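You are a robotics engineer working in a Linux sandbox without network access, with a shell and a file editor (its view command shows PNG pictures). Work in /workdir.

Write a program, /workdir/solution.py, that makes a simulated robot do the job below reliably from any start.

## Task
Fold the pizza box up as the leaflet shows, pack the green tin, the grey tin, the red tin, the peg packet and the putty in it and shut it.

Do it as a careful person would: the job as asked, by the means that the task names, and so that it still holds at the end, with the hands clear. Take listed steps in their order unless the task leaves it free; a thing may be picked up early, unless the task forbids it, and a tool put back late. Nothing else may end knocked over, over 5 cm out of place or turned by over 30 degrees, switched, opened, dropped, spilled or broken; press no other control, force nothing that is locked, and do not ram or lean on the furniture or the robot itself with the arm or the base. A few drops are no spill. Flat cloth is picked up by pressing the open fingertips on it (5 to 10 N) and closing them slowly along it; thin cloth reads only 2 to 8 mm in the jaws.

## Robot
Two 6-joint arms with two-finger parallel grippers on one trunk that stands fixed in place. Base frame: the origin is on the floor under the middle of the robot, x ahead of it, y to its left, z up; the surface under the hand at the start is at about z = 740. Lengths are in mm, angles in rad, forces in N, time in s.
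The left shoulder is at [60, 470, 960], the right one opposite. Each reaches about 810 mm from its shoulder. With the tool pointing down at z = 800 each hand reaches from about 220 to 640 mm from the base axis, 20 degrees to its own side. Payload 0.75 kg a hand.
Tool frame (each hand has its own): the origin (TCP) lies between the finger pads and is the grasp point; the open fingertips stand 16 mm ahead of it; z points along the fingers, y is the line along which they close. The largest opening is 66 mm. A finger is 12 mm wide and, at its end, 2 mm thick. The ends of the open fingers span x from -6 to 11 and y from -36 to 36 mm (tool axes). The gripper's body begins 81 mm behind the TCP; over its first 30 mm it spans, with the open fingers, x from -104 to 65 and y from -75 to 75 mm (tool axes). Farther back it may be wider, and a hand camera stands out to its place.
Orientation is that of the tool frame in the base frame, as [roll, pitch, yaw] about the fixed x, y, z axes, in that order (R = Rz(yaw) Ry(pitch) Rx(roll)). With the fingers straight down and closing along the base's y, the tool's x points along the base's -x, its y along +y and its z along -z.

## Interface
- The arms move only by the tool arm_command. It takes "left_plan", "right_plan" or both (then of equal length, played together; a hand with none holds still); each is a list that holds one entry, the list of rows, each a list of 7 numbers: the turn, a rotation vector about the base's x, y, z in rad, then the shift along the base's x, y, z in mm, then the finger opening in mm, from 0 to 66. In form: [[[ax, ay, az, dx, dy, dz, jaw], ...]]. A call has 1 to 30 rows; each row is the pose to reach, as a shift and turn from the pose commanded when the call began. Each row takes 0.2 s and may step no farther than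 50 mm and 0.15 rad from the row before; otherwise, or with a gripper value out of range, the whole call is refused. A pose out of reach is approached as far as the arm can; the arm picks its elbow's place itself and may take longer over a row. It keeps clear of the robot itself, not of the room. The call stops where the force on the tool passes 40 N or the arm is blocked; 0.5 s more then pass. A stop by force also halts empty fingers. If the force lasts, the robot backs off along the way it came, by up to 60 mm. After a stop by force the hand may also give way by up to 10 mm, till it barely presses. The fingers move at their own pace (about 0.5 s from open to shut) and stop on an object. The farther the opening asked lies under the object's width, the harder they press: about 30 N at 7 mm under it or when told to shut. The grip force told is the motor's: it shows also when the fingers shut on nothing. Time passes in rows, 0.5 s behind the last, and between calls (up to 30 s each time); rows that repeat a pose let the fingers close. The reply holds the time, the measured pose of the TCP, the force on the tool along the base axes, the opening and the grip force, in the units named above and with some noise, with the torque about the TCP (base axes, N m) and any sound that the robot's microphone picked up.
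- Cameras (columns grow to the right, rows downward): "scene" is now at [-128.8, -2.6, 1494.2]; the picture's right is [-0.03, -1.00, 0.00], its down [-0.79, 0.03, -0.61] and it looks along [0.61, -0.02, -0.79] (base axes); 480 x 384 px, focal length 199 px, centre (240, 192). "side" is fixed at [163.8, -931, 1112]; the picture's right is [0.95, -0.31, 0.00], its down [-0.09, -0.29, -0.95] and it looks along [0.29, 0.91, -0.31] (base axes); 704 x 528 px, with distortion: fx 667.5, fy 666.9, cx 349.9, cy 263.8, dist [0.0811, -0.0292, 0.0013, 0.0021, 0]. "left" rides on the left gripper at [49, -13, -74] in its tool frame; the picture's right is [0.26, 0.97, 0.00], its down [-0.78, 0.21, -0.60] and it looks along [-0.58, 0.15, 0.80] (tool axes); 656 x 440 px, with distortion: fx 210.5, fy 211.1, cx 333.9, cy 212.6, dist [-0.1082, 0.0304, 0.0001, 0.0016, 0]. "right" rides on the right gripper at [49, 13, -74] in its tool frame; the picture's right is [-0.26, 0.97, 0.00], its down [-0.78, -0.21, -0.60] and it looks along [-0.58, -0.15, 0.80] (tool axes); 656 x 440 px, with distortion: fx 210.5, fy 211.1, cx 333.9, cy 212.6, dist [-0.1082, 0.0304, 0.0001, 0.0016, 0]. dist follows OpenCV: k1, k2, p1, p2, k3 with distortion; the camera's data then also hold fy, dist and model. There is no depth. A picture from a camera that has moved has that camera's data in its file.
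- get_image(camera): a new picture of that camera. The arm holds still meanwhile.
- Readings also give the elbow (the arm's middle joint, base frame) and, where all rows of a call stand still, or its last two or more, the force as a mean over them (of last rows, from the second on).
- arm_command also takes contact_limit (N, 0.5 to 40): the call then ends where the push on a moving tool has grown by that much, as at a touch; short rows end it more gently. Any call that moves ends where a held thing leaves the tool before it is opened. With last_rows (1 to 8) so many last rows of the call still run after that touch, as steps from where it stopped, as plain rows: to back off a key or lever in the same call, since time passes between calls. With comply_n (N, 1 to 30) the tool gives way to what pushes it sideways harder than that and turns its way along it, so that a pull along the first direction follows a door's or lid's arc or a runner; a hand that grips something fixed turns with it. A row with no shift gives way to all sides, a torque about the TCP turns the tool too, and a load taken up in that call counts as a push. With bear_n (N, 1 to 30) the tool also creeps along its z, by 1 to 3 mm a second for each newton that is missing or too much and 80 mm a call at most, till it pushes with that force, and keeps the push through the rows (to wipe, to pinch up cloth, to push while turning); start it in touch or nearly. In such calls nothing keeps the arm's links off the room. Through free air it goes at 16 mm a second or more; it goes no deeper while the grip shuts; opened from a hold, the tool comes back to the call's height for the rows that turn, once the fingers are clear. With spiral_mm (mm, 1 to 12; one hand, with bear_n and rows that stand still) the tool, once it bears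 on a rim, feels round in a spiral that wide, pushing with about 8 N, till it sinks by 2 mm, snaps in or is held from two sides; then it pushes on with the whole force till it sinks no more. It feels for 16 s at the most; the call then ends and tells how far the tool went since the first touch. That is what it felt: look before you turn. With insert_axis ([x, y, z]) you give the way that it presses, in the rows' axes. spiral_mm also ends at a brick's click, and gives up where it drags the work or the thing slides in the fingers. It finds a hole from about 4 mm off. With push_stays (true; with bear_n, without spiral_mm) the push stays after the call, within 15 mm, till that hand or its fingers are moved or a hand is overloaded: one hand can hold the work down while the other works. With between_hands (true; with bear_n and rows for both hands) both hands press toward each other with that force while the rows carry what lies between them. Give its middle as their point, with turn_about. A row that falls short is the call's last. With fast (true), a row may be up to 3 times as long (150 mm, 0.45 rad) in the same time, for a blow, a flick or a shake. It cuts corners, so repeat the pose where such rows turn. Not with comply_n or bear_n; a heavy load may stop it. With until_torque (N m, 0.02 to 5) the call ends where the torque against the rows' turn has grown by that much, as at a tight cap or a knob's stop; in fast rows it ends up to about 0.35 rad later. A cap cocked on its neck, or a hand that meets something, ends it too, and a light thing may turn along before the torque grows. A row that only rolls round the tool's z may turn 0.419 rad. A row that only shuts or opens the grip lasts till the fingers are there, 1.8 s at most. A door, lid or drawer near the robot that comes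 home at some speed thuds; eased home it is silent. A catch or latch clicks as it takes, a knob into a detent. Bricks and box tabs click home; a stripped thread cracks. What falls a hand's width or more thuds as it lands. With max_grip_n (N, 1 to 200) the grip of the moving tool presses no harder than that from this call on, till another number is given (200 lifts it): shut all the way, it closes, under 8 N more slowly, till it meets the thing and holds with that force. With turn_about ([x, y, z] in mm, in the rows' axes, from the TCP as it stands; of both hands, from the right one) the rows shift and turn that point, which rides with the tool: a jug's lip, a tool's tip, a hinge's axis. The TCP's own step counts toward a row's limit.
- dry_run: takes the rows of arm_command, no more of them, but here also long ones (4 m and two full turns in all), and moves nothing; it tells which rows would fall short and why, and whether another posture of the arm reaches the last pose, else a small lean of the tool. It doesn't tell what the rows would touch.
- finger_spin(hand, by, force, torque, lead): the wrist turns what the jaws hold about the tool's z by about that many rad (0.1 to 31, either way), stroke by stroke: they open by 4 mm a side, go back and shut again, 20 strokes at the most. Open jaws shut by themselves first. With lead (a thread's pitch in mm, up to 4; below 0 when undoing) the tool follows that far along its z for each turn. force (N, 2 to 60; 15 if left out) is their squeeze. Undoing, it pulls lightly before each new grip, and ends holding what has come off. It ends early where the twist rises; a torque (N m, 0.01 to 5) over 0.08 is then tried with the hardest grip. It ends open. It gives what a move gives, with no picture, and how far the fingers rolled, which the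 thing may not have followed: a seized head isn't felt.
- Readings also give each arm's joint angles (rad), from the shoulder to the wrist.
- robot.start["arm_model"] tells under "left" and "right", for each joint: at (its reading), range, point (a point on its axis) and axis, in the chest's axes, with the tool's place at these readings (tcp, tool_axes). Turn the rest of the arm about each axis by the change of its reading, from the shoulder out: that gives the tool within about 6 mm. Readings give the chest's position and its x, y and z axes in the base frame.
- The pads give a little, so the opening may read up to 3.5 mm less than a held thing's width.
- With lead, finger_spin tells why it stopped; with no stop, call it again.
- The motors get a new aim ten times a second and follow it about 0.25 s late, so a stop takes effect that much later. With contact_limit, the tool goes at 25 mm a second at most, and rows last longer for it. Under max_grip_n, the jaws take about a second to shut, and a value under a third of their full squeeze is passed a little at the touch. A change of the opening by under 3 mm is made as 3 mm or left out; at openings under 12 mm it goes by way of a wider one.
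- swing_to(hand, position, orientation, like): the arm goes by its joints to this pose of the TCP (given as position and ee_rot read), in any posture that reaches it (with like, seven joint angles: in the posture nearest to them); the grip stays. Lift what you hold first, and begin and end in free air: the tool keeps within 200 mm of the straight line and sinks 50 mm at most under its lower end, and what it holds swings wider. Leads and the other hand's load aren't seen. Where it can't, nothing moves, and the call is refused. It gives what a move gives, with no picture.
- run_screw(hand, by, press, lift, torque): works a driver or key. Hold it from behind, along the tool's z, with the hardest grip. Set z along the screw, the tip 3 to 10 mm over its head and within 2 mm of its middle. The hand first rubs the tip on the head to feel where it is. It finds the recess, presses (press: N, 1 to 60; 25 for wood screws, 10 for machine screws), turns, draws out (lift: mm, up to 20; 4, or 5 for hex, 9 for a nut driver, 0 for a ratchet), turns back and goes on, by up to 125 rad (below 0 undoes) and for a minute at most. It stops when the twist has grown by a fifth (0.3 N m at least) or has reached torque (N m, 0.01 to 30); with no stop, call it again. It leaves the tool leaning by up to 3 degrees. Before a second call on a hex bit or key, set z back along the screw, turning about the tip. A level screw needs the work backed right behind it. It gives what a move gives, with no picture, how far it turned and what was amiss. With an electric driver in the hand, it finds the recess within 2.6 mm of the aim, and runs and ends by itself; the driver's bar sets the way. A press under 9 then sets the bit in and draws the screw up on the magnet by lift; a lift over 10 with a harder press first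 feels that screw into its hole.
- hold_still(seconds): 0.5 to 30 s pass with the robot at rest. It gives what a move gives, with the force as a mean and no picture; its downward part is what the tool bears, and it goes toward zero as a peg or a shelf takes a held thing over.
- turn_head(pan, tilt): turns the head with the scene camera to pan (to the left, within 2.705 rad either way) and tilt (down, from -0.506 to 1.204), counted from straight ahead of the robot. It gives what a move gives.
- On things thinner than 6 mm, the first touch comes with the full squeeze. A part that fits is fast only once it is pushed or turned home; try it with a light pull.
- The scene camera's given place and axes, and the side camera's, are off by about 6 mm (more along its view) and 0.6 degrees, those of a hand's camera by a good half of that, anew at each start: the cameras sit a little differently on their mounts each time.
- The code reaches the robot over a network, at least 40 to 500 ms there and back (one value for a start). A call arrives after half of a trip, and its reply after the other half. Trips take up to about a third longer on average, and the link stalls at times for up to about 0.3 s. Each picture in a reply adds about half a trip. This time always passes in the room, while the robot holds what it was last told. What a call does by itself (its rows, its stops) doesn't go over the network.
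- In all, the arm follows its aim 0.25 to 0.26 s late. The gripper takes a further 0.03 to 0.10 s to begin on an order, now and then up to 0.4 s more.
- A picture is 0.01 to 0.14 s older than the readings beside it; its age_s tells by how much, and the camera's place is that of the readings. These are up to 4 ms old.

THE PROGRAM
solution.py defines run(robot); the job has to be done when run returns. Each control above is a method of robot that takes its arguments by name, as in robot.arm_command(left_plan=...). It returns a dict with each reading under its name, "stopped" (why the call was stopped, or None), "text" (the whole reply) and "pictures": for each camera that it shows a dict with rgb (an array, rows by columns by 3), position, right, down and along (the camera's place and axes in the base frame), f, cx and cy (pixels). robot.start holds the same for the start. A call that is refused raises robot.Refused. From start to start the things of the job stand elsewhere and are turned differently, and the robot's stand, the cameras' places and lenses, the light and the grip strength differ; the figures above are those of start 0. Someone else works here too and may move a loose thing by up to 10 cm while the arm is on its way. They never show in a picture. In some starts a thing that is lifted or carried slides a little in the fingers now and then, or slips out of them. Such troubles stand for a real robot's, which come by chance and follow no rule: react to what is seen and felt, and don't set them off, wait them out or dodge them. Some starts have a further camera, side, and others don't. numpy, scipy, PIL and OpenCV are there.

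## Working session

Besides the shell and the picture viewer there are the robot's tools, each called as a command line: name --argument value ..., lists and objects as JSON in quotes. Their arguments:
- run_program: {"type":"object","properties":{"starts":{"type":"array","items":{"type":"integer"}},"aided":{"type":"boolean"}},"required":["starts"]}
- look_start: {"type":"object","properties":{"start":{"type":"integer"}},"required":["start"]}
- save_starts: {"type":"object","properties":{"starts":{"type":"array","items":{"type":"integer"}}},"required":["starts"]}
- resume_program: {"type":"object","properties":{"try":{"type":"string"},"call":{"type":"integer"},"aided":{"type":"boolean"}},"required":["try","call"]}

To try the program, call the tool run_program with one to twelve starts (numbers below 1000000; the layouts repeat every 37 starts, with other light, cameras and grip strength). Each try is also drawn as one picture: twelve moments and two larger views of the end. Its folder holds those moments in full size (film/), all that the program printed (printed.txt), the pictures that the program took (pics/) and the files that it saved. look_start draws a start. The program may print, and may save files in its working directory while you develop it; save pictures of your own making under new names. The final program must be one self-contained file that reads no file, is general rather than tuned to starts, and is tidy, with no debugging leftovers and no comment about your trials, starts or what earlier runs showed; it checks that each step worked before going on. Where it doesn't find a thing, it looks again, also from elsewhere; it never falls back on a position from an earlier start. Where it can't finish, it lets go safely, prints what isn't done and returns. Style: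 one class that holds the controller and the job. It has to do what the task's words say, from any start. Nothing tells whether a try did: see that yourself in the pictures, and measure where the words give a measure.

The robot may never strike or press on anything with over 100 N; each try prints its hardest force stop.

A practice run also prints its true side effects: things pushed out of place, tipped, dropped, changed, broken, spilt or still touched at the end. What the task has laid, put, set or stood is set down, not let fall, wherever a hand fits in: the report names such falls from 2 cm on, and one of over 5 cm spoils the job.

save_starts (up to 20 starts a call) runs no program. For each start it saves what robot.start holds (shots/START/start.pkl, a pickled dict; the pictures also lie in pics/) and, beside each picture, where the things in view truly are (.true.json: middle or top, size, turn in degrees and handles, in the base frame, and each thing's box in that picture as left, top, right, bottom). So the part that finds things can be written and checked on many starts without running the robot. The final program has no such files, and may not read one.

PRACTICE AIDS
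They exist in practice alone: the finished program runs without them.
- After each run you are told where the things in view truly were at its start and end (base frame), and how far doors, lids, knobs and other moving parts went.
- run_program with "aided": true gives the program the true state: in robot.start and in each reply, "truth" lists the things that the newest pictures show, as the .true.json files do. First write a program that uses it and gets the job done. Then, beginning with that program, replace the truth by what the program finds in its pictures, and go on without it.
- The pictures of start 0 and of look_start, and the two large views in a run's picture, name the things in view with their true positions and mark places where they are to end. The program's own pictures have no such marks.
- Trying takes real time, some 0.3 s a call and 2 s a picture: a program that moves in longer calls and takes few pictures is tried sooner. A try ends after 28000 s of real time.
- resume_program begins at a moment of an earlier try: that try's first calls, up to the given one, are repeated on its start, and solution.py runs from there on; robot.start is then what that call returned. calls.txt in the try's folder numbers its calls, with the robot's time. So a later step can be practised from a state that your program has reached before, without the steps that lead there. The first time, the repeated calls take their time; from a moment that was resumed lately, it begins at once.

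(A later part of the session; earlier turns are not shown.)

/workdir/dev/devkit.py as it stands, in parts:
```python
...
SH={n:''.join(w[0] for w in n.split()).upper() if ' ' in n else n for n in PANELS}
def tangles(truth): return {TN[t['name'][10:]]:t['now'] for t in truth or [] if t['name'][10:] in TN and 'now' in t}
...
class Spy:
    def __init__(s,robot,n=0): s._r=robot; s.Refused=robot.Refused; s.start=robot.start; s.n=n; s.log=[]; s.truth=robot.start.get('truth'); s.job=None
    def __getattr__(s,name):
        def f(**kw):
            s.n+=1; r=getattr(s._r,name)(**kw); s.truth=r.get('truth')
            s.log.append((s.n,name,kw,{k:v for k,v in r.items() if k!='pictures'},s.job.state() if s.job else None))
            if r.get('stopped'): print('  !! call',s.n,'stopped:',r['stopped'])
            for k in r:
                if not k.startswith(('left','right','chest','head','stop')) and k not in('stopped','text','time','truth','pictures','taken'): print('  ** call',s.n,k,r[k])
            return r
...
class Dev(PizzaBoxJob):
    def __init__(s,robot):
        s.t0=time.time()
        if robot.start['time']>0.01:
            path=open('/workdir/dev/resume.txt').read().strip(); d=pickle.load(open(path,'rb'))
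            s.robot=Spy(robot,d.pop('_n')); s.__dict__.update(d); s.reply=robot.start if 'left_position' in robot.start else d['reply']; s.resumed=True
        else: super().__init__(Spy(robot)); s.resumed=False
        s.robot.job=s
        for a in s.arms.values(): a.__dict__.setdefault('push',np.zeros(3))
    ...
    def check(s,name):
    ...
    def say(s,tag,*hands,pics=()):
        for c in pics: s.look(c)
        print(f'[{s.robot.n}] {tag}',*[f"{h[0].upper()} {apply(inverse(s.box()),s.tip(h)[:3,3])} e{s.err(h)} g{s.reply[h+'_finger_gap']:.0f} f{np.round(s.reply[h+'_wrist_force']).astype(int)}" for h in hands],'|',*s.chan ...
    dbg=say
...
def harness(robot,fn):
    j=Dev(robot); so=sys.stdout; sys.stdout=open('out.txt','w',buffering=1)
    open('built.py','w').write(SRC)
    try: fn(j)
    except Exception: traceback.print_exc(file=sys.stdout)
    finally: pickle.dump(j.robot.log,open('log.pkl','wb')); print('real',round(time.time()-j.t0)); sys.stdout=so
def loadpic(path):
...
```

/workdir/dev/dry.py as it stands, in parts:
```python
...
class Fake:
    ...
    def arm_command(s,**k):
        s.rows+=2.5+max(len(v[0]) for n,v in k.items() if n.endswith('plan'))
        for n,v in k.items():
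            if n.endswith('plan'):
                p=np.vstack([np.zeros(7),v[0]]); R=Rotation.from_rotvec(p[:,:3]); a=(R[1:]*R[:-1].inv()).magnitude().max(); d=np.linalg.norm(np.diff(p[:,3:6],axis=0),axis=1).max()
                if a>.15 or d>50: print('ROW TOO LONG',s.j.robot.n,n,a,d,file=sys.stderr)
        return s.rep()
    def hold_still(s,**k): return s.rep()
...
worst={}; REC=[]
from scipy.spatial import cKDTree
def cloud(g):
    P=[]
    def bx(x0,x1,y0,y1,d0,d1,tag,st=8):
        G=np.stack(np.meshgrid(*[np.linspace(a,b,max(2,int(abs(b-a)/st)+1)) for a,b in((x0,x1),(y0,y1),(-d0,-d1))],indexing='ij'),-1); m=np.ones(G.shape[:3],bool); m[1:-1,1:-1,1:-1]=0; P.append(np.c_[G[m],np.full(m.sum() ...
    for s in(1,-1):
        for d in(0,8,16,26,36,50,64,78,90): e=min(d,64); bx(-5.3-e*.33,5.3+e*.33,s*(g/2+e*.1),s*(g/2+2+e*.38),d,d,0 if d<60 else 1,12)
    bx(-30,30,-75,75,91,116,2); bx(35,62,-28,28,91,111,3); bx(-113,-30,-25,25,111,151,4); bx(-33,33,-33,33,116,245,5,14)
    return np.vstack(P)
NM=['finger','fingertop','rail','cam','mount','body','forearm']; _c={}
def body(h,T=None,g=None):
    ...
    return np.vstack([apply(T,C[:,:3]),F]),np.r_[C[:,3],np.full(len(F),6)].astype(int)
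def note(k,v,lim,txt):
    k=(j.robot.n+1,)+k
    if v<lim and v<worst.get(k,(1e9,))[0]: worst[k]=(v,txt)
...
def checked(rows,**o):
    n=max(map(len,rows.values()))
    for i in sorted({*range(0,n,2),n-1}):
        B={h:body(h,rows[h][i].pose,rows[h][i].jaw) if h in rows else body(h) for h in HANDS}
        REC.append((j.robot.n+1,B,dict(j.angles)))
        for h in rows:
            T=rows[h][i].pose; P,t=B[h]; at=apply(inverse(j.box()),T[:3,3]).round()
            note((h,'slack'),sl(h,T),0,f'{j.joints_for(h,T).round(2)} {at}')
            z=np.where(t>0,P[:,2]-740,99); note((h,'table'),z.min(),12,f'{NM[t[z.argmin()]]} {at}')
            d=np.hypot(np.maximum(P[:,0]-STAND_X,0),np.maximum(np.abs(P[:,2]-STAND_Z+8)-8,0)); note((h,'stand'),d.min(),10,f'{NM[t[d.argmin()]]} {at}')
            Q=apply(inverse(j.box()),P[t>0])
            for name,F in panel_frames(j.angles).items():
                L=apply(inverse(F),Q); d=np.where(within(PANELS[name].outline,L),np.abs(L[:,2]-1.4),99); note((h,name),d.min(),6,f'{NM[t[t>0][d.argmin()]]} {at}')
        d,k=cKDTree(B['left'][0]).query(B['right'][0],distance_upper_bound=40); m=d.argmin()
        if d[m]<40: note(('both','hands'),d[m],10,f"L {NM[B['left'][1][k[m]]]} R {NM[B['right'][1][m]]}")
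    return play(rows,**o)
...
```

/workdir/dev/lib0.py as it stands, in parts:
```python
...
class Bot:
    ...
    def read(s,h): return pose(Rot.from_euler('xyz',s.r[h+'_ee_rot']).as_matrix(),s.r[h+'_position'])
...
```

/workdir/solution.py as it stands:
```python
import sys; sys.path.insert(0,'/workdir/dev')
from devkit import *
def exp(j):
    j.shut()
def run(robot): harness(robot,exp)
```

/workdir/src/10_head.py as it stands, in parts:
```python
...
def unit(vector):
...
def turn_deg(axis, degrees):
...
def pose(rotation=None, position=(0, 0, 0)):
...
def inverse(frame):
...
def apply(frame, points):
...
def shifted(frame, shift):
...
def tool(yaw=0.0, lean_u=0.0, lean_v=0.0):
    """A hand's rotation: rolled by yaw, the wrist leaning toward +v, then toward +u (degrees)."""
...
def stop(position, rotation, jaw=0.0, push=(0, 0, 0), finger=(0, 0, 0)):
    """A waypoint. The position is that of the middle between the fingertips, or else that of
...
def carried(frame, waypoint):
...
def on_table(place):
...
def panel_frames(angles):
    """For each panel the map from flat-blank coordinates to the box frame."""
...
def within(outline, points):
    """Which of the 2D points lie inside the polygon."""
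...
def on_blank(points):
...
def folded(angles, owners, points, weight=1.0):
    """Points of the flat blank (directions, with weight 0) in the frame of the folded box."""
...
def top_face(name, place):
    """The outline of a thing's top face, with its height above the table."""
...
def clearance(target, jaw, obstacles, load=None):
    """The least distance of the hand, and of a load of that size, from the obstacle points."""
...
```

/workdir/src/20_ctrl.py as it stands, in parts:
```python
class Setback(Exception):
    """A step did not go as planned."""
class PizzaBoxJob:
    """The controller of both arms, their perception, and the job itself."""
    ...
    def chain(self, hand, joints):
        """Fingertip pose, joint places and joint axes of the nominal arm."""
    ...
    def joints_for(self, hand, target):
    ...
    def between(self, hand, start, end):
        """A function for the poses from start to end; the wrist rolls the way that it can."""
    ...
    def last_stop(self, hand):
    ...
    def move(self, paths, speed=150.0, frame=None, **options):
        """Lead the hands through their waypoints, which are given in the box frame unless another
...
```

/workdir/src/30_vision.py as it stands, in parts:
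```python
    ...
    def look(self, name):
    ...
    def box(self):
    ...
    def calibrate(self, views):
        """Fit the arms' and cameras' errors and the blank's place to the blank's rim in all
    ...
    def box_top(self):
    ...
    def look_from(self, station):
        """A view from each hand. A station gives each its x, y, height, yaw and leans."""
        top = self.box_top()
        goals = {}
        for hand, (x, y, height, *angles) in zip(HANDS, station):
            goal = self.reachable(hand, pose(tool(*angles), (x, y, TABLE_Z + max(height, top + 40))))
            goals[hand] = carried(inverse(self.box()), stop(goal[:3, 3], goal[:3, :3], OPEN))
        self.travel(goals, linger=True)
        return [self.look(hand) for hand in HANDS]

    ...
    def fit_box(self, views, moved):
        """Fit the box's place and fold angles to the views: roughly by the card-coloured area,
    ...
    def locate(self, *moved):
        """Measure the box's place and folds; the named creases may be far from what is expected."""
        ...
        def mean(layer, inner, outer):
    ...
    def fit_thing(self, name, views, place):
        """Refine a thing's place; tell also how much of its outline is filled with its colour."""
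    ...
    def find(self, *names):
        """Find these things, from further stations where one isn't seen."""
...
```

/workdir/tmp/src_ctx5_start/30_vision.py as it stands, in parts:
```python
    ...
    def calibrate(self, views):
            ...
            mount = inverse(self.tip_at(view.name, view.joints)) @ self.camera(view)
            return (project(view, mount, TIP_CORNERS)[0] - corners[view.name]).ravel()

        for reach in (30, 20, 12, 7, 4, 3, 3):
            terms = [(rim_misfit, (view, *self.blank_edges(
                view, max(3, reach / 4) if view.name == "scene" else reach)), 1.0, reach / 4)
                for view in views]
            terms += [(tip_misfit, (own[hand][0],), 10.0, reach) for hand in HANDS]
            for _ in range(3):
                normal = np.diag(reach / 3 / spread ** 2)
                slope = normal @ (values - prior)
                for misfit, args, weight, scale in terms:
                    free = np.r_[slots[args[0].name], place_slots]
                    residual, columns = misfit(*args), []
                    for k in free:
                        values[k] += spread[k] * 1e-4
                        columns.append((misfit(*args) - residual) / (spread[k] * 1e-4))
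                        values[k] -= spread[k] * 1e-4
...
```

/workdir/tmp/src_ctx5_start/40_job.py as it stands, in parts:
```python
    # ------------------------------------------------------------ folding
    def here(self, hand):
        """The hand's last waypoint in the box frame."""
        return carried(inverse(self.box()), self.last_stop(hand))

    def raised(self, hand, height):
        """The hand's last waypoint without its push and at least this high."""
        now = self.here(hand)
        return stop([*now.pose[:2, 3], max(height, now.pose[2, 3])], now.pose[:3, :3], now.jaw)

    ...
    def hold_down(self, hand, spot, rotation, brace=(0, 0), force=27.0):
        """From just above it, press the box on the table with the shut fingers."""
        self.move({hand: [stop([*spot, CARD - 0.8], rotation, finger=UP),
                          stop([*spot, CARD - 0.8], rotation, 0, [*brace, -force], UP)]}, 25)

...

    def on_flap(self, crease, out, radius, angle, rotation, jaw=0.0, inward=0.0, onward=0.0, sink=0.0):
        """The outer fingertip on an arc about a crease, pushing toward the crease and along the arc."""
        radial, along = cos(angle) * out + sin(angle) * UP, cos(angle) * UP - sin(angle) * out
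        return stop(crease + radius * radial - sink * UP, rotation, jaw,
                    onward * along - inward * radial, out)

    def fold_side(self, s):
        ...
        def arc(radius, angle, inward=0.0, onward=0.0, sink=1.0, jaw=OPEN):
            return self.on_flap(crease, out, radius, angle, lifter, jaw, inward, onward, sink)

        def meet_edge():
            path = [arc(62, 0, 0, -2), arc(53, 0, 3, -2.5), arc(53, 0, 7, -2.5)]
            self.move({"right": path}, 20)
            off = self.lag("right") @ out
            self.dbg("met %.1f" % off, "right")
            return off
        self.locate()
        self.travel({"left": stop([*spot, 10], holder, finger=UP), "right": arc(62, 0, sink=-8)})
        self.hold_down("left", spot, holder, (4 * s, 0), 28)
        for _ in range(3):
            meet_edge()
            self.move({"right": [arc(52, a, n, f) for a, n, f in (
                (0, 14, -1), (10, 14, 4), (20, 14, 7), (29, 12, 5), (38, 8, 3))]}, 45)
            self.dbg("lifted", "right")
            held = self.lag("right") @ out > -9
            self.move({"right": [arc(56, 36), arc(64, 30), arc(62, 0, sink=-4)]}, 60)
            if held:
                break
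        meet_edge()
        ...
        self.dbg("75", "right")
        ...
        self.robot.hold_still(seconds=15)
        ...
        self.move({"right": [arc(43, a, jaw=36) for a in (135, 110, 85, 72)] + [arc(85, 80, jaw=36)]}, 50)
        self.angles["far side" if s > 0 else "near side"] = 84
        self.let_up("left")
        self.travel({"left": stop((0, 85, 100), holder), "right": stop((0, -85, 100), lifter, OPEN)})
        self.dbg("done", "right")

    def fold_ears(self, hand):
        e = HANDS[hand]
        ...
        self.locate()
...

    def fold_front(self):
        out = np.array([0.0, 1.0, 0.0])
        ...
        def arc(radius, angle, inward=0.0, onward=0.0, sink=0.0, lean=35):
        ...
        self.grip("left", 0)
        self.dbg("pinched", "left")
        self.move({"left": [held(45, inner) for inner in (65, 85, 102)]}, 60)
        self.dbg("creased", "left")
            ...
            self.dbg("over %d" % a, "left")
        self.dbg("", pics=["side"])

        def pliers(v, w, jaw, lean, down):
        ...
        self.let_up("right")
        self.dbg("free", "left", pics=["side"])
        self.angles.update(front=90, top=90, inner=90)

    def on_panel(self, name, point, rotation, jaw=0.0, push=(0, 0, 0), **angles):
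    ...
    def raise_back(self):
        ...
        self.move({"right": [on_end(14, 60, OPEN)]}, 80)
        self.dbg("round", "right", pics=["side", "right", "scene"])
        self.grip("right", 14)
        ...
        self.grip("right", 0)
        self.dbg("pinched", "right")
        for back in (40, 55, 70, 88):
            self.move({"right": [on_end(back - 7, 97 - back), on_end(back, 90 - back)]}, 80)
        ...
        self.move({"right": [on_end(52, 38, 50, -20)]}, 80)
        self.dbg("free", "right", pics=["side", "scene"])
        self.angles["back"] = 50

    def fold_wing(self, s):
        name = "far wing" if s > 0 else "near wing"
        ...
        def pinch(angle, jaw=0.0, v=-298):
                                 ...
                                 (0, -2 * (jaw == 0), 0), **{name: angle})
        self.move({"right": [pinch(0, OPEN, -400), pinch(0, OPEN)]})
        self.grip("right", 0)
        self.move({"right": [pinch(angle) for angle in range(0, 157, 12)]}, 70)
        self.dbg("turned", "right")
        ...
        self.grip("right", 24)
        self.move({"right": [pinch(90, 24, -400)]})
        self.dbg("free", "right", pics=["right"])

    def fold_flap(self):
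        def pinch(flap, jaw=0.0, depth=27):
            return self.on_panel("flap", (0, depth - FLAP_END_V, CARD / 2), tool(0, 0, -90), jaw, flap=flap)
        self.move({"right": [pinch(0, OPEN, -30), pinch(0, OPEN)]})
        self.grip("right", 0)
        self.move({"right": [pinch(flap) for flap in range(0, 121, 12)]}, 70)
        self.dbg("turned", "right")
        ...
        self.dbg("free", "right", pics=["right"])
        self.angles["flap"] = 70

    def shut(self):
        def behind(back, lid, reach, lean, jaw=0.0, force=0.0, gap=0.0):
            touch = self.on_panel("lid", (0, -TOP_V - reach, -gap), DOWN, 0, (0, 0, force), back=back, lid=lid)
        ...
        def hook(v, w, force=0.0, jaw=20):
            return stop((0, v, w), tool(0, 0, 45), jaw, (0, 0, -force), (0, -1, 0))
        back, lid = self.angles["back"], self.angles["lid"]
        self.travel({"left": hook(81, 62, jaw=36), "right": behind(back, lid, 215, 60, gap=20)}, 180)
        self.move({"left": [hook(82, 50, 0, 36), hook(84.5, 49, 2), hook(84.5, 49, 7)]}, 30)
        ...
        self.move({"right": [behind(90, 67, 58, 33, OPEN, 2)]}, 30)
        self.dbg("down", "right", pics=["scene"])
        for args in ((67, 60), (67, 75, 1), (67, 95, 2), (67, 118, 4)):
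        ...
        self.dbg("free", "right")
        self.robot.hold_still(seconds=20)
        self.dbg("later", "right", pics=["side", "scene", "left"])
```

```bash
cd /workdir && cat > src/35_things.py <<'E'
    # ------------------------------------------------------------ getting about
    def here(self, hand):
        """The hand's last waypoint in the box frame."""
        return carried(inverse(self.box()), self.last_stop(hand))

    def raised(self, hand, height):
        """The hand's last waypoint without its push and at least this high."""
        now = self.here(hand)
        return stop([*now.pose[:2, 3], max(height, now.pose[2, 3])], now.pose[:3, :3], now.jaw)

    def travel(self, goals, frame=None, linger=False):
        """Go up, over the box and down to a waypoint for each hand."""
        height, paths = max(90, self.box_top() + 30), {}
        for hand, goal in goals.items():
            if frame is not None:
                goal = carried(inverse(self.box()) @ frame, goal)
            above = stop([*goal.pose[:2, 3], max(height, goal.pose[2, 3])], goal.pose[:3, :3], goal.jaw)
            paths[hand] = [self.raised(hand, height), above] + [goal] * (1 + linger)
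        self.move(paths)

    def hold_down(self, hand, spot, rotation, brace=(0, 0), force=27.0):
        """From just above it, press the box on the table with the shut fingers."""
        self.move({hand: [stop([*spot, CARD - 0.8], rotation, finger=UP),
                          stop([*spot, CARD - 0.8], rotation, 0, [*brace, -force], UP)]}, 25)

    def let_up(self, hand):
        now = self.here(hand)
        self.move({hand: [self.raised(hand, 0), self.raised(hand, now.pose[2, 3] + 8)]}, 40)

    def gap(self, hand):
        return self.reply[hand + "_finger_gap"]

    def let_go(self):
        """Set down what is carried, release what is pinched and draw both hands back."""
        for hand in HANDS:
            self.move({hand: [self.raised(hand, 0)]}, 40)
            now = self.here(hand)
            if self.gap(hand) > now.jaw + 14:
                self.move({hand: [stop([*now.pose[:2, 3], 9], now.pose[:3, :3])]}, 40)
            if self.gap(hand) > now.jaw + 0.8:
                self.grip(hand, min(self.gap(hand) + 20, OPEN))
        paths = {}
        for hand in HANDS:
            now = self.here(hand)
            back = -now.pose[:3, 2] if now.pose[2, 3] > WALL_H + 10 else UP
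            paths[hand] = [stop(now.pose[:3, 3] + 60 * back, now.pose[:3, :3], now.jaw)]
        self.move(paths, 60)

    # ------------------------------------------------------------ carrying things
    def obstacles(self, name, place):
        """Points that a hand must keep clear of when it takes or sets the thing at this place."""
        rim = folded(self.angles, RIM.owners, RIM.points)[::2]
        y, height = (grid.ravel() for grid in np.mgrid[-480:420:20, 0:320:20])
        leaflet = max(LEAFLET_X, place[0] + 35) + LEAFLET_SLOPE * height
        return np.vstack([apply(self.box(), rim[rim[:, 2] > 10]), np.c_[leaflet, y, TABLE_Z + height]]
                         + [top_face(other, self.things[other]) + TABLE_Z * UP
                            for other in self.things if other != name])

    def awkwardness(self, hand, target, jaw, obstacles, load=None):
        """A cost for how near a pose is to the arm's limits and to the obstacles."""
        slack = self.slack(hand, target)
        room = clearance(target, jaw, obstacles, load) if slack > 0 else 0
        return 100 * max(0, 0.15 - slack) + 150 / room if room > 2.5 else np.inf

    def plan_carry(self, name, targets):
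        """The best hand, grip and end pose. A target holds x, y, the surface's height and a cost."""
        thing, start = THINGS[name], on_table(self.things[name])
        around, grips = self.obstacles(name, self.things[name]), {}
        for hand, yaw, lean in product(HANDS, range(0, 360, 15 if thing.round else 90), range(-40, 41, 5)):
            rotation = turn_deg(UP, yaw) @ tool(0, lean)
            hold = pose(rotation, [*(10 * rotation[:2, 2]), 4.5 + TIP_HALF * abs(sin(lean))])
            width = thing.size[0 if yaw % 180 else 1]
            cost = (abs(lean) + 1.5 * (width - thing.size[1])
                    + self.awkwardness(hand, start @ hold, min(width + 20, OPEN), around))
            if cost < grips.get((hand, lean, width), (np.inf,))[0]:
                grips[hand, lean, width] = cost, hold
        around, best = self.obstacles(name, WORK_PLACE), SimpleNamespace(cost=np.inf)
        pairs = sorted((grips[key][0] + target[3], key, target) for key, target in product(grips, targets))
        for least, (hand, lean, width), (x, y, level, _) in pairs:
            if least + 5 > best.cost:
                break
            hold = grips[hand, lean, width][1]
            roll = self.joints_for(hand, start @ hold)[5]
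            for yaw in self.place[2] + np.radians(np.arange(0, 360, 30)):
                end = shifted(on_table((x, y, yaw)) @ hold, (level - 1) * UP)
                cost = (least + self.awkwardness(hand, end, width + 14, around, thing.size)
                        + 2 * abs(self.joints_for(hand, end)[5] - roll))
                if cost < best.cost:
                    best = SimpleNamespace(cost=cost, hand=hand, hold=hold, width=width, end=end,
                                           place=np.array([x, y, yaw]), lean=lean)
        if best.cost == np.inf:
            raise Setback(f"no hand gets at the {name}")
        self.dbg(f"plan {name} {self.things[name]} {best.hand} lean {best.lean} w {best.width} to {best.place} cost {best.cost:.0f}")
        return best

    def approach(self, name, targets):
        """Bring a hand over the thing, following it until it lies where it was last seen."""
        for _ in range(5):
            plan, expected = self.plan_carry(name, targets), self.things[name]
            hover = shifted(on_table(expected) @ plan.hold, 42 * UP)
            goals = {hand: stop((340, 330 * s - 60, TABLE_Z + 220), tool(0, 0, 10 * s), OPEN)
                     for hand, s in HANDS.items()}
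            goals[plan.hand] = stop(hover[:3, 3], hover[:3, :3], OPEN)
            self.travel(goals, BASE, linger=True)
            self.things[name], share = self.fit_thing(name, [self.look(plan.hand)], expected)
            self.dbg(f"hover {self.things[name]} {share:.2f}", thing=name)
            if share < 0.55:
                self.find(name)
            elif np.all(np.abs(self.things[name] - expected) < (8, 8, 0.25)):
                return plan
        raise Setback(f"the {name} isn't where it seemed to be")

    def way_over(self, name, plan, start):
        """Waypoints that carry the thing as low as the obstacles allow."""
        around = self.obstacles(name, start[:3, 3])
        poses = list(map(self.between(plan.hand, start, plan.end)[0], np.linspace(0, 1, 14)))
        lifts = [next((lift for lift in range(15, 160, 8) if clearance(
            shifted(frame, lift * UP), plan.width, around, THINGS[name].size) > 10), 160) for frame in poses]
        lifts = [min(max(lifts[:k + 2]), max(lifts[max(k - 1, 0):])) for k in range(len(lifts))]
        return [stop(frame[:3, 3] + lift * UP, frame[:3, :3]) for frame, lift in zip(poses, lifts)]

    def carry(self, name, targets):
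        """Take the thing to the best of the targets, set it down and see where it lies."""
        plan = self.approach(name, targets)
        hand, start = plan.hand, on_table(self.things.pop(name)) @ plan.hold
        self.move({hand: [stop(start[:3, 3] + lift * UP, start[:3, :3], min(plan.width + 20, OPEN))
                          for lift in (26, 0)]}, 70)
        if abs(self.grip(hand, 0) + 1.5 - plan.width) > 4.5:
            self.dbg("missed", hand)
            raise Setback(f"the fingers missed the {name}")
        self.dbg("took", hand)
        self.move({hand: self.way_over(name, plan, start)}, 110, BASE) if True else None
        if self.gap(hand) < plan.width - 8:
            raise Setback(f"the {name} slipped from the fingers")
        position, rotation = plan.end[:3, 3], plan.end[:3, :3]
        self.move({hand: [stop(position, rotation)]}, 50, BASE)
        self.dbg("set", hand)
        self.grip(hand, min(plan.width + 14, OPEN))
        self.move({hand: [stop(position + 35 * UP, rotation, min(plan.width + 14, OPEN))]
                   + [stop(position + 65 * UP, rotation, OPEN)] * 2}, 90, BASE)
        self.things[name], share = self.fit_thing(name, [self.look(hand)], plan.place)
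        self.dbg(f"lies {self.things[name]} {share:.2f}", thing=name)
        if share < 0.5:
            self.find(name)

    def free_spots(self, name, spots, spacing):
        others = [place[:2] for other, place in self.things.items() if other != name]
        return [spot for spot in spots if all(np.hypot(*(spot[:2] - other)) > spacing for other in others)]

    def in_way(self, outline):
        """Whether the blank or a finger will need the room within 10 mm of this outline."""
        points = outline + 10 * unit(outline - outline.mean(0))
        local = [apply(inverse(on_table(place)), points) for place in np.linspace(self.place, WORK_PLACE, 9)[1:]]
        u, v, _ = local[-1].T
        fingers = (np.abs(u) < 174) & (np.abs(v + 31) < 25) | (np.abs(u) < 40) & (v > 0) & (v < 330)
        return on_blank(np.array(local)).any() or fingers.any()

    def parking(self, name, cost=0.0):
        """Targets beside the blank, the cheaper the nearer they are to the thing and to an arm."""
        targets = []
        for x, y in self.free_spots(name, PARKING, 70):
            if not self.in_way(np.vstack([top_face(name, (x, y, yaw)) for yaw in (0, np.pi / 2)])):
                span = min(np.hypot(*(arm.shoulder[:2] - (x, y))) for arm in self.arms.values())
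                way = np.hypot(*(self.things[name][:2] - (x, y)))
                targets.append((x, y, 0.0, cost + 0.2 * max(0, span - 585) + 0.05 * way))
        return targets

    def make_room(self):
        """Move the things aside that lie where the blank is to be folded."""
        for _ in range(4):
            self.find(*THINGS)
            blocking = [name for name in THINGS if self.in_way(top_face(name, self.things[name]))]
            if not blocking:
                return
            for name in sorted(blocking, key=lambda name: -abs(self.things[name][1])):
                self.carry(name, self.parking(name))
        raise Setback("things still lie in the way")

    def packed(self, name):
        local = apply(inverse(self.box()), top_face(name, self.things[name]))
        return np.abs(local[:, 0]).max() < 80 and -92 < local[:, 1].min() and local[:, 1].max() < 74

    def pack(self, name):
        """Put a thing in the box; one that lies awkwardly is first set down nearer."""
        if name not in self.things:
            self.find(name)
        slots = [(*apply(self.box(), (u, v, 0))[:2], CARD, 25.0 * bool(u)) for u, v in SLOTS]
        for _ in range(4):
            if self.packed(name):
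                return
            self.carry(name, self.free_spots(name, slots, 45) + self.parking(name, 60))
        raise Setback(f"the {name} isn't in the box")

E
python3 - <<'E'
p='/workdir/src/35_things.py'; s=open(p).read()
s=s.replace("110, BASE) if True else None","110, BASE)").replace("for lift in (26, 0)]}, 70)","for lift in (26, 0)]}, 70, BASE)")
open(p,'w').write(s)
p='/workdir/src/30_vision.py'; s=open(p).read()
s=s.replace('''carried(inverse(self.box()), stop(goal[:3, 3], goal[:3, :3], OPEN))
        self.travel(goals, linger=True)''','''stop(goal[:3, 3], goal[:3, :3], OPEN)
        self.travel(goals, BASE, linger=True)''')
open(p,'w').write(s)
p='/workdir/src/40_job.py'; s=open(p).read()
a=s.index('    def here'); b=s.index('    def on_flap')
s=s[:a]+'''    def straighten(self, shift=15.0, degrees=5.0):
        """Slide the box to its working place, unless it is within these bounds of it."""
        for _ in range(5):
            error = WORK_PLACE - self.place
            if np.hypot(*error[:2]) < shift and abs(error[2]) < np.radians(degrees):
                return
            if self.angles["inner"] > 70:
                grips = {"left": stop((0, EAR_V, 14), tool(), 0, (0, 0, -1))}
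                self.travel({"left": stop((0, EAR_V, 14), tool(), 36)})
                self.grip("left", 0)
            else:
                grips = {"left": stop((30, 45, 2), tool(0, 0, 10), 0, (0, 0, -4)),
                         "right": stop((60, -195, 2), tool(0, 6, 0), 0, (0, 0, -4))}
                self.travel({hand: stop(grip.pose[:3, 3] + 8 * UP, grip.pose[:3, :3]) for hand, grip in grips.items()})
            self.move({hand: [carried(on_table(self.place + t * error), grip) for t in np.linspace(0, 1, 6)]
                       for hand, grip in grips.items()}, 45, BASE)
            self.place = self.place + 0.9 * error
            self.dbg("dragged", *grips)
            if len(grips) == 1:
                self.grip("left", 36)
            self.move({hand: [self.raised(hand, 0), self.raised(hand, 20)] for hand in grips}, 50)
            self.locate()
        raise Setback("the box doesn't slide into place")

    def check_fold(self, name, least, *moved):
        """Look at the box, and make sure that a crease stays folded by at least this angle."""
        self.locate(name, *moved)
        if self.angles[name] < least:
            raise Setback(f"the {name} stands at only {self.angles[name]:.0f} degrees")

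    def check_pinch(self, hand, name):
        self.dbg("pinch " + name, hand)
        if not 0.8 < self.gap(hand) < 12:
            raise Setback(f"the {name} isn't between the fingers")

'''+s[b:]
s=s.replace('''        self.locate()
        self.travel({"left": stop([*spot, 10], holder, finger=UP), "right": arc(62, 0, sink=-8)})''','''        name = "far side" if s > 0 else "near side"
        self.straighten()
        self.travel({"left": stop([*spot, 10], holder, finger=UP), "right": arc(62, 0, sink=-8)})''')
s=s.replace('''        for _ in range(3):
            meet_edge()''','''        for _ in range(3 if self.angles[name] < 8 else 0):
            meet_edge()''')
s=s.replace('''        self.angles["far side" if s > 0 else "near side"] = 84
        self.let_up("left")
        self.travel({"left": stop((0, 85, 100), holder), "right": stop((0, -85, 100), lifter, OPEN)})
        self.dbg("done", "right")
''','''        self.angles[name] = 84
        self.let_up("left")
        self.check_fold(name, 76)
''')
a=s.index('    def fold_ears'); b=s.index('    def fold_front')
s=s[:a]+'''    def fold_ear(self, s, hand):
        e, other = HANDS[hand], "left" if hand == "right" else "right"
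        side = "far" if s > 0 else "near"
        name = f"{side} {'front' if e > 0 else 'back'} ear"
        holder, spot = tool(0, 0, -20), (0, -75)

        def at(angle, jaw, height=36):
            spin = turn_deg(UP, s * e * angle)
            crease = (s * (SIDE_U + 33 * cos(self.angles[side + " side"])), e * EAR_V, height)
            return stop(crease + spin @ (0, e * 36, 0), spin @ tool(-90 * s * e), jaw)
        self.straighten()
        if e < 0:
            self.travel({hand: at(-15, 50), other: stop((0, EAR_V, 14), tool(), 36)})
            self.grip(other, 0)
            self.move({other: [stop((0, EAR_V, 14), tool(), 0, (0, 0, -15))]})
        else:
            self.travel({hand: at(-15, 50), other: stop([*spot, 10], holder, finger=UP)})
            self.hold_down(other, spot, holder, force=20)
        self.grip(hand, 0)
        self.check_pinch(hand, name)
        self.move({hand: [at(angle, 0) for angle in range(0, 151, 15)]}, 80)
        self.check_pinch(hand, name)
        self.robot.hold_still(seconds=8)
        self.move({hand: [at(angle, 0) for angle in (130, 110, 90)] + [at(88, 24), at(88, 24, 80)]}, 80)
        self.angles[name] = 85
        if e < 0:
            self.move({other: [self.raised(other, 0)]})
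            self.grip(other, 36)
        self.let_up(other)
        self.locate()

'''+s[b:]
s=s.replace('''        self.locate()
        self.travel({"right": stop([*spot, 10]''','''        self.straighten()
        self.travel({"right": stop([*spot, 10]''')
s=s.replace('''        self.dbg("pinched", "left")
''','''        self.check_pinch("left", "inner wall")
''').replace('''        self.dbg("", pics=["side"])
''','')
s=s.replace('''        self.dbg("free", "left", pics=["side"])
        self.angles.update(front=90, top=90, inner=90)
''','''        self.angles.update(front=90, top=85, inner=95)
        self.check_fold("front", 80)
        if self.sounds.count("click") < 2:
            raise Setback("the tabs of the front wall haven't clicked home")
''')
s=s.replace('''        self.locate()
        self.travel({"left": on_wall''','''        self.straighten()
        self.travel({"left": on_wall''')
s=s.replace(''', pics=["side", "right", "scene"])''',')')
s=s.replace('''        self.dbg("pinched", "right")
''','''        self.check_pinch("right", "flap")
''')
s=s.replace('''        self.dbg("free", "right", pics=["side", "scene"])
        self.angles["back"] = 50
''','''        self.angles.update(back=29, lid=-3, flap=-1)
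        self.let_up("left")
        self.check_fold("back", 20, "lid")
''')
s=s.replace('''        self.move({"right": [pinch(0, OPEN, -400), pinch(0, OPEN)]})
        self.grip("right", 0)
''','''        self.straighten()
        self.hold_floor(pinch(0, OPEN, -400))
        self.move({"right": [pinch(0, OPEN)]})
        self.grip("right", 0)
        self.check_pinch("right", name)
''')
s=s.replace('''        self.move({"right": [pinch(90, 24, -400)]})
        self.dbg("free", "right", pics=["right"])
''','''        self.move({"right": [pinch(90, 24, -400)]})
        self.angles[name] = 89
        self.let_up("left")
        self.check_fold(name, 70, "back", "flap")
''')
s=s.replace('''    def fold_wing(''','''    def hold_floor(self, waiting):
        """Press the floor down with the left hand, while the right one goes to a waypoint."""
        holder, spot = tool(-90, 0, 25), (0, -35)
        self.travel({"left": stop([*spot, 10], holder, finger=UP), "right": waiting})
        self.hold_down("left", spot, holder)

    def fold_wing(''')
s=s.replace('''        self.move({"right": [pinch(0, OPEN, -30), pinch(0, OPEN)]})
        self.grip("right", 0)
''','''        self.straighten()
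        self.hold_floor(pinch(0, OPEN, -30))
        self.move({"right": [pinch(0, OPEN)]})
        self.grip("right", 0)
        self.check_pinch("right", "flap")
''')
s=s.replace('''        self.dbg("free", "right", pics=["right"])
        self.angles["flap"] = 70
''','''        self.angles["flap"] = 70
        self.let_up("left")
        self.check_fold("flap", 45, "back")
''')
s=s.replace('''        back, lid = self.angles["back"], self.angles["lid"]
        self.travel({"left": hook(81, 62, jaw=36), "right": behind(back, lid, 215, 60, gap=20)}, 180)''','''        self.locate()
        self.straighten()
        back, lid = self.angles["back"], self.angles["lid"]
        self.travel({"left": hook(81, 62, jaw=36), "right": behind(back, lid, 215, 60, gap=20)})''')
s=s.replace(''', pics=["scene"])''',')')
s=s.replace('''        self.robot.hold_still(seconds=20)
        self.dbg("later", "right", pics=["side", "scene", "left"])''','''        self.angles.update(back=88, lid=93, flap=87)
        self.check_fold("lid", 85)
''')
s=s.rstrip()+'''

    # ------------------------------------------------------------ the job
    def lay_out(self):
        self.make_room()
        self.locate()
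        self.straighten(6, 1.5)
        self.make_room()

    def steps(self):
        steps = [("finding the blank", self.survey), ("laying the blank out", self.lay_out)]
        sides = (("far", 1), ("near", -1))
        steps += [(f"the {side} side", partial(self.fold_side, s)) for side, s in sides]
        steps += [(f"the {side} front ear", partial(self.fold_ear, s, "left")) for side, s in sides]
        steps += [("the front wall", self.fold_front)]
        steps += [(f"the {side} back ear", partial(self.fold_ear, s, "right")) for side, s in sides]
        steps += [("the back wall", self.raise_back)]
        steps += [(f"the {side} wing", partial(self.fold_wing, s)) for side, s in sides]
        steps += [("the flap", self.fold_flap)]
        steps += [(f"packing the {name}", partial(self.pack, name)) for name in THINGS]
        return steps + [("shutting the lid", self.shut)]

    def attempt(self, title, step, tries=3):
        for _ in range(tries):
            try:
                step()
                return True
            except (Setback, self.robot.Refused) as trouble:
                print(f"Trouble with {title}: {trouble}")
                self.let_go()
        return False

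    def run(self):
        steps = self.steps()
        while steps and self.attempt(*steps[0]):
            steps.pop(0)
        print("Not done: " + ", ".join(title for title, _ in steps) if steps else "The box is packed and shut.")
'''
open(p,'w').write(s)
E
cat >> dev/devkit.py <<'E'

# ---- v2 harness: whole job with truth comparison
def _true_place(s):
    T=s.robot.known; b=T['pizza box']; yaw=np.radians(b['yaw']%360-180)
    return np.array([*b['centre'][:2],yaw])
def _tomine(s,p):
    F=s.__dict__.get('_fix',np.eye(4))@on_table(p); return np.array([F[0,3],F[1,3],np.arctan2(F[1,0],F[0,0])])
def _calibrate(s,views):
    r=PizzaBoxJob.calibrate(s,views)
    if s.robot.known: s._fix=s.box()@inverse(on_table(_true_place(s))); print('frame offset',(s.place-_true_place(s))*(1,1,57.3))
    return r
def _fit_box(s,views,moved):
    if not s.robot.known: 
        q=PizzaBoxJob.fit_box(s,views,moved); print(f'[{s.robot.n}] fit {q:.2f}',s.place*(1,1,57.3),' '.join('%s=%.0f'%(SH[n],a) for n,a in s.angles.items() if a)); return q
    before=(s.place.copy(),dict(s.angles)); q=PizzaBoxJob.fit_box(s,views,moved)
    tp=_tomine(s,_true_place(s)); ta=tangles(list(s.robot.known.values())); fresh=tangles([t for t in s.robot.known.values() if t['n']>=s.robot.n-2])
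    s.robot.fits.append(dict(n=s.robot.n,before=before,moved=moved,place=tp,angles=ta,fresh=fresh,errors=pickle.loads(pickle.dumps(s.errors))))
    e=(s.place-tp)*(1,1,57.3); bad={n:a for n,a in fresh.items() if abs(a-s.angles[n])>2.5}
    print(f'[{s.robot.n}] fit {q:.2f}',s.place*(1,1,57.3),'err',e,' '.join('%s=%.0f(%.0f)'%(SH[n],s.angles[n],a) for n,a in fresh.items() if n in bad or n in moved))
    if CHEAT:
        if np.abs(e).max()>3: s.place=tp; print('  CHEAT place')
        s.angles.update({n:a for n,a in bad.items() if abs(a-s.angles[n])>4}); q=1
    return q
CHEAT=False
Dev.calibrate=_calibrate; Dev.fit_box=_fit_box; del Dev.locate
def _dbg(s,tag,*hands,pics=(),thing=None):
    if thing in s.robot.known:
        t=s.robot.known[thing]; p=_tomine(s,[*t['centre'][:2],np.radians(t['yaw'])]); e=(s.things[thing]-p)*(1,1,57.3); e[2]=0 if THINGS[thing].round else (e[2]+90)%180-90
        tag+=f" err {e} z {t['centre'][2]:.0f} tilt {t['tilt']}"
    s.say(tag,*hands,pics=pics)
Dev.dbg=_dbg
def job(j,first=0,last=99,tries=2,cheat=False):
    global CHEAT; CHEAT=cheat
    for k,(title,step) in enumerate(j.steps()):
        if first<=k<=last:
            print('== STEP',k,title)
            if not j.attempt(title,step,tries):
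                print('FAILED',k,title); j.say('end',pics=['scene']); return
            j.check(str(k))
    print('FINISHED')
E
python3 - <<'E'
p='/workdir/dev/devkit.py'; s=open(p).read()
s=s.replace("s.job=None\n","s.job=None; s.fits=[]; s.known={t['name']:dict(t,n=n) for t in s.truth or []}\n")
s=s.replace("s.truth=r.get('truth')\n","s.truth=r.get('truth'); s.known.update({t['name']:dict(t,n=s.n) for t in s.truth or []})\n")
s=s.replace("finally: pickle.dump(j.robot.log,open('log.pkl','wb'));","finally: pickle.dump(j.robot.log,open('log.pkl','wb')); pickle.dump(j.robot.fits,open('fits.pkl','wb'));")
open(p,'w').write(s)
E
df -h /workdir | tail -1; du -sh runs
```

```text
/dev/vda        252G  1.9G   80G   3% /
424M	runs
```

```bash
cd /workdir && cat > dev/dry2.py <<'E'
"""dry2.py layouts [first last] [dx,dy,ddeg]: whole job on a fake robot; reach and clearance warnings"""
import sys; sys.path.insert(0,'/workdir/dev')
from devkit import *
import devkit,io,contextlib
from scipy.spatial import cKDTree
src=open('/workdir/dev/dry.py').read(); exec(src[src.index('def cloud'):src.index('def note')])
first,last=(int(sys.argv[2]),int(sys.argv[3])) if len(sys.argv)>3 else (0,99)
if len(sys.argv)>4: WORK_PLACE+=np.array(eval(sys.argv[4]))*(1,1,np.pi/180)
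V=os.environ.get('V','')
class Fake:
    class Refused(Exception): pass
    def __init__(s,k): s.start=pickle.load(open(f'/workdir/shots/{k}/start.pkl','rb')); s.t=0; s.n=0
    def rep(s):
        r=dict(s.start); s.n+=1; r['heard']='click click'; r['stopped']=None
        for h in HANDS:
            T=j.chain(h,j.arms[h].joints)[0]@pose(None,-TIP); r[h+'_position']=T[:3,3]; r[h+'_ee_rot']=Rotation.from_matrix(T[:3,:3]).as_euler('xyz'); r[h+'_finger_gap']=max(j.arms[h].jaw,j.width)
        return r
    def arm_command(s,**k):
        s.t+=.5+.2*max(len(v[0]) for n,v in k.items() if n.endswith('plan'))
        for n,v in k.items():
            if n.endswith('plan'):
                p=np.vstack([np.zeros(7),v[0]]); R=Rotation.from_rotvec(p[:,:3]); a=(R[1:]*R[:-1].inv()).magnitude().max(); d=np.linalg.norm(np.diff(p[:,3:6],axis=0),axis=1).max()
                if a>.15 or d>50: print('ROW TOO LONG',j.title,n,a,d)
        return s.rep()
    def hold_still(s,seconds): s.t+=seconds; return s.rep()
    def swing_to(s,**k): return s.rep()
class J(PizzaBoxJob):
    width=2; pics=0
    def dbg(s,tag,*a,**k):
        if tag.startswith('plan') and 'p' in V: print('   ',tag)
    def make_view(s,*a): pass
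    def look(s,n): s.pics+=1
    def find_blank(s,v): s.place=s.true.copy(); return 1
    def calibrate(s,v): return [1]
    def fit_box(s,v,m):
        if np.hypot(*(s.place-WORK_PLACE)[:2])<20: s.place=WORK_PLACE.copy()
        return 1
    def spot(s,n,v): return s.world[n],1
    def fit_thing(s,n,v,p): s.world[n]=p; return p,1
    def plan_carry(s,n,t): p=super().plan_carry(n,t); s.width=p.width-1; return p
    def carry(s,*a): super().carry(*a); s.width=2
    def note(s,k,v,lim,txt):
        k=(s.title,)+k
        if v<lim and v<s.worst.get(k,(1e9,))[0]: s.worst[k]=(v,txt)
    def play(s,rows,**o):
        n=max(map(len,rows.values()))
        for i in sorted({*range(0,n,2),n-1}) if n and first<=s.k else ():
            B={h:body(h,rows[h][i].pose,rows[h][i].jaw) if h in rows else body(h) for h in HANDS}
            for h in rows:
                T=rows[h][i].pose; P,t=B[h]; at=apply(inverse(s.box()),T[:3,3]).round()
                s.note((h,'slack'),s.slack(h,T),-.03,f'{s.joints_for(h,T).round(2)} {at}')
                z=np.where(t>0,P[:,2]-740,99); s.note((h,'table'),z.min(),10,f'{NM[t[z.argmin()]]} {at}')
                d=np.hypot(np.maximum(P[:,0]-STAND_X,0),np.maximum(np.abs(P[:,2]-STAND_Z+8)-8,0)); s.note((h,'stand'),d.min(),8,f'{NM[t[d.argmin()]]} {at}')
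                d=np.where(P[:,2]<1050,max(615,T[0,3]+25)+.45*(P[:,2]-740)-P[:,0],99); s.note((h,'leaflet'),d.min(),5,f'{NM[t[d.argmin()]]} {at}')
                Q=apply(inverse(s.box()),P[t>0])
                for name,F in panel_frames(s.angles).items() if 'b' in V else ():
                    L=apply(inverse(F),Q); d=np.where(within(PANELS[name].outline,L),np.abs(L[:,2]-1.4),99); s.note((h,name),d.min(),4,f'{NM[t[t>0][d.argmin()]]} {at}')
            d,k=cKDTree(B['left'][0]).query(B['right'][0],distance_upper_bound=12); m=d.argmin()
            if d[m]<12: s.note(('both','hands'),d[m],10,f"L {NM[B['left'][1][k[m]]]} R {NM[B['right'][1][m]]} {[apply(inverse(s.box()),rows[h][i].pose[:3,3]).round().tolist() for h in rows]}")
        return super().play(rows,**o)
for L in eval(sys.argv[1]):
    t0=time.time(); f=Fake(L); j=J(f); T={t['name']:t for g in glob.glob(f'/workdir/shots/{L}/pics/*.true.json') for t in json.load(open(g))['things']}
    b=T['pizza box']; j.true=np.array([*b['centre'][:2],np.radians(b['yaw']%360-180)]); j.worst={}
    j.world={n:np.array([*T[n]['centre'][:2],np.radians(T[n]['yaw'])*(not THINGS[n].round)]) for n in THINGS}
    for j.k,(j.title,step) in enumerate(j.steps()[:last+1]):
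        try: step()
        except Setback as e: print('SETBACK',L,j.title,e)
    print('layout',L,'calls',f.n,'time',round(f.t),'pics',j.pics,'cpu',round(time.time()-t0))
    for k,v in j.worst.items(): print('  ',*k,'%.2f'%v[0],v[1])
E
V=pb python3 dev/dry2.py [12]
```

```text
    plan putty [ 499.  -227.    -1.3] right lean 0 w 34.0 to [ 535.  -372.     4.7] cost 16
    plan peg packet [ 525.  -112.    -0.9] right lean 0 w 36.0 to [ 580. -250.   -0.] cost 46
    plan grey tin [534.  82.   0.] left lean 25 w 33.0 to [580.  95.  -0.] cost 59
    plan green tin [675. 161.   0.] left lean 35 w 33.0 to [395. -16.   0.] cost 72
    plan grey tin [580.  95.  -0.] left lean -25 w 33.0 to [434. -55.   0.] cost 79
    plan red tin [569. 171.   0.] left lean -15 w 33.0 to [356.   22.    4.7] cost 72
    plan peg packet [ 580. -250.   -0.] right lean -15 w 36.0 to [356.  -55.    3.7] cost 71
    plan putty [ 535.  -372.     4.7] right lean -20 w 34.0 to [434.   22.    4.2] cost 71
layout 12 calls 249 time 708 pics 68 cpu 14
   the far wing right flap 0.11 rail [  55. -266.  113.]
   the near wing right flap 0.09 fingertop [ -52. -268.  109.]
```

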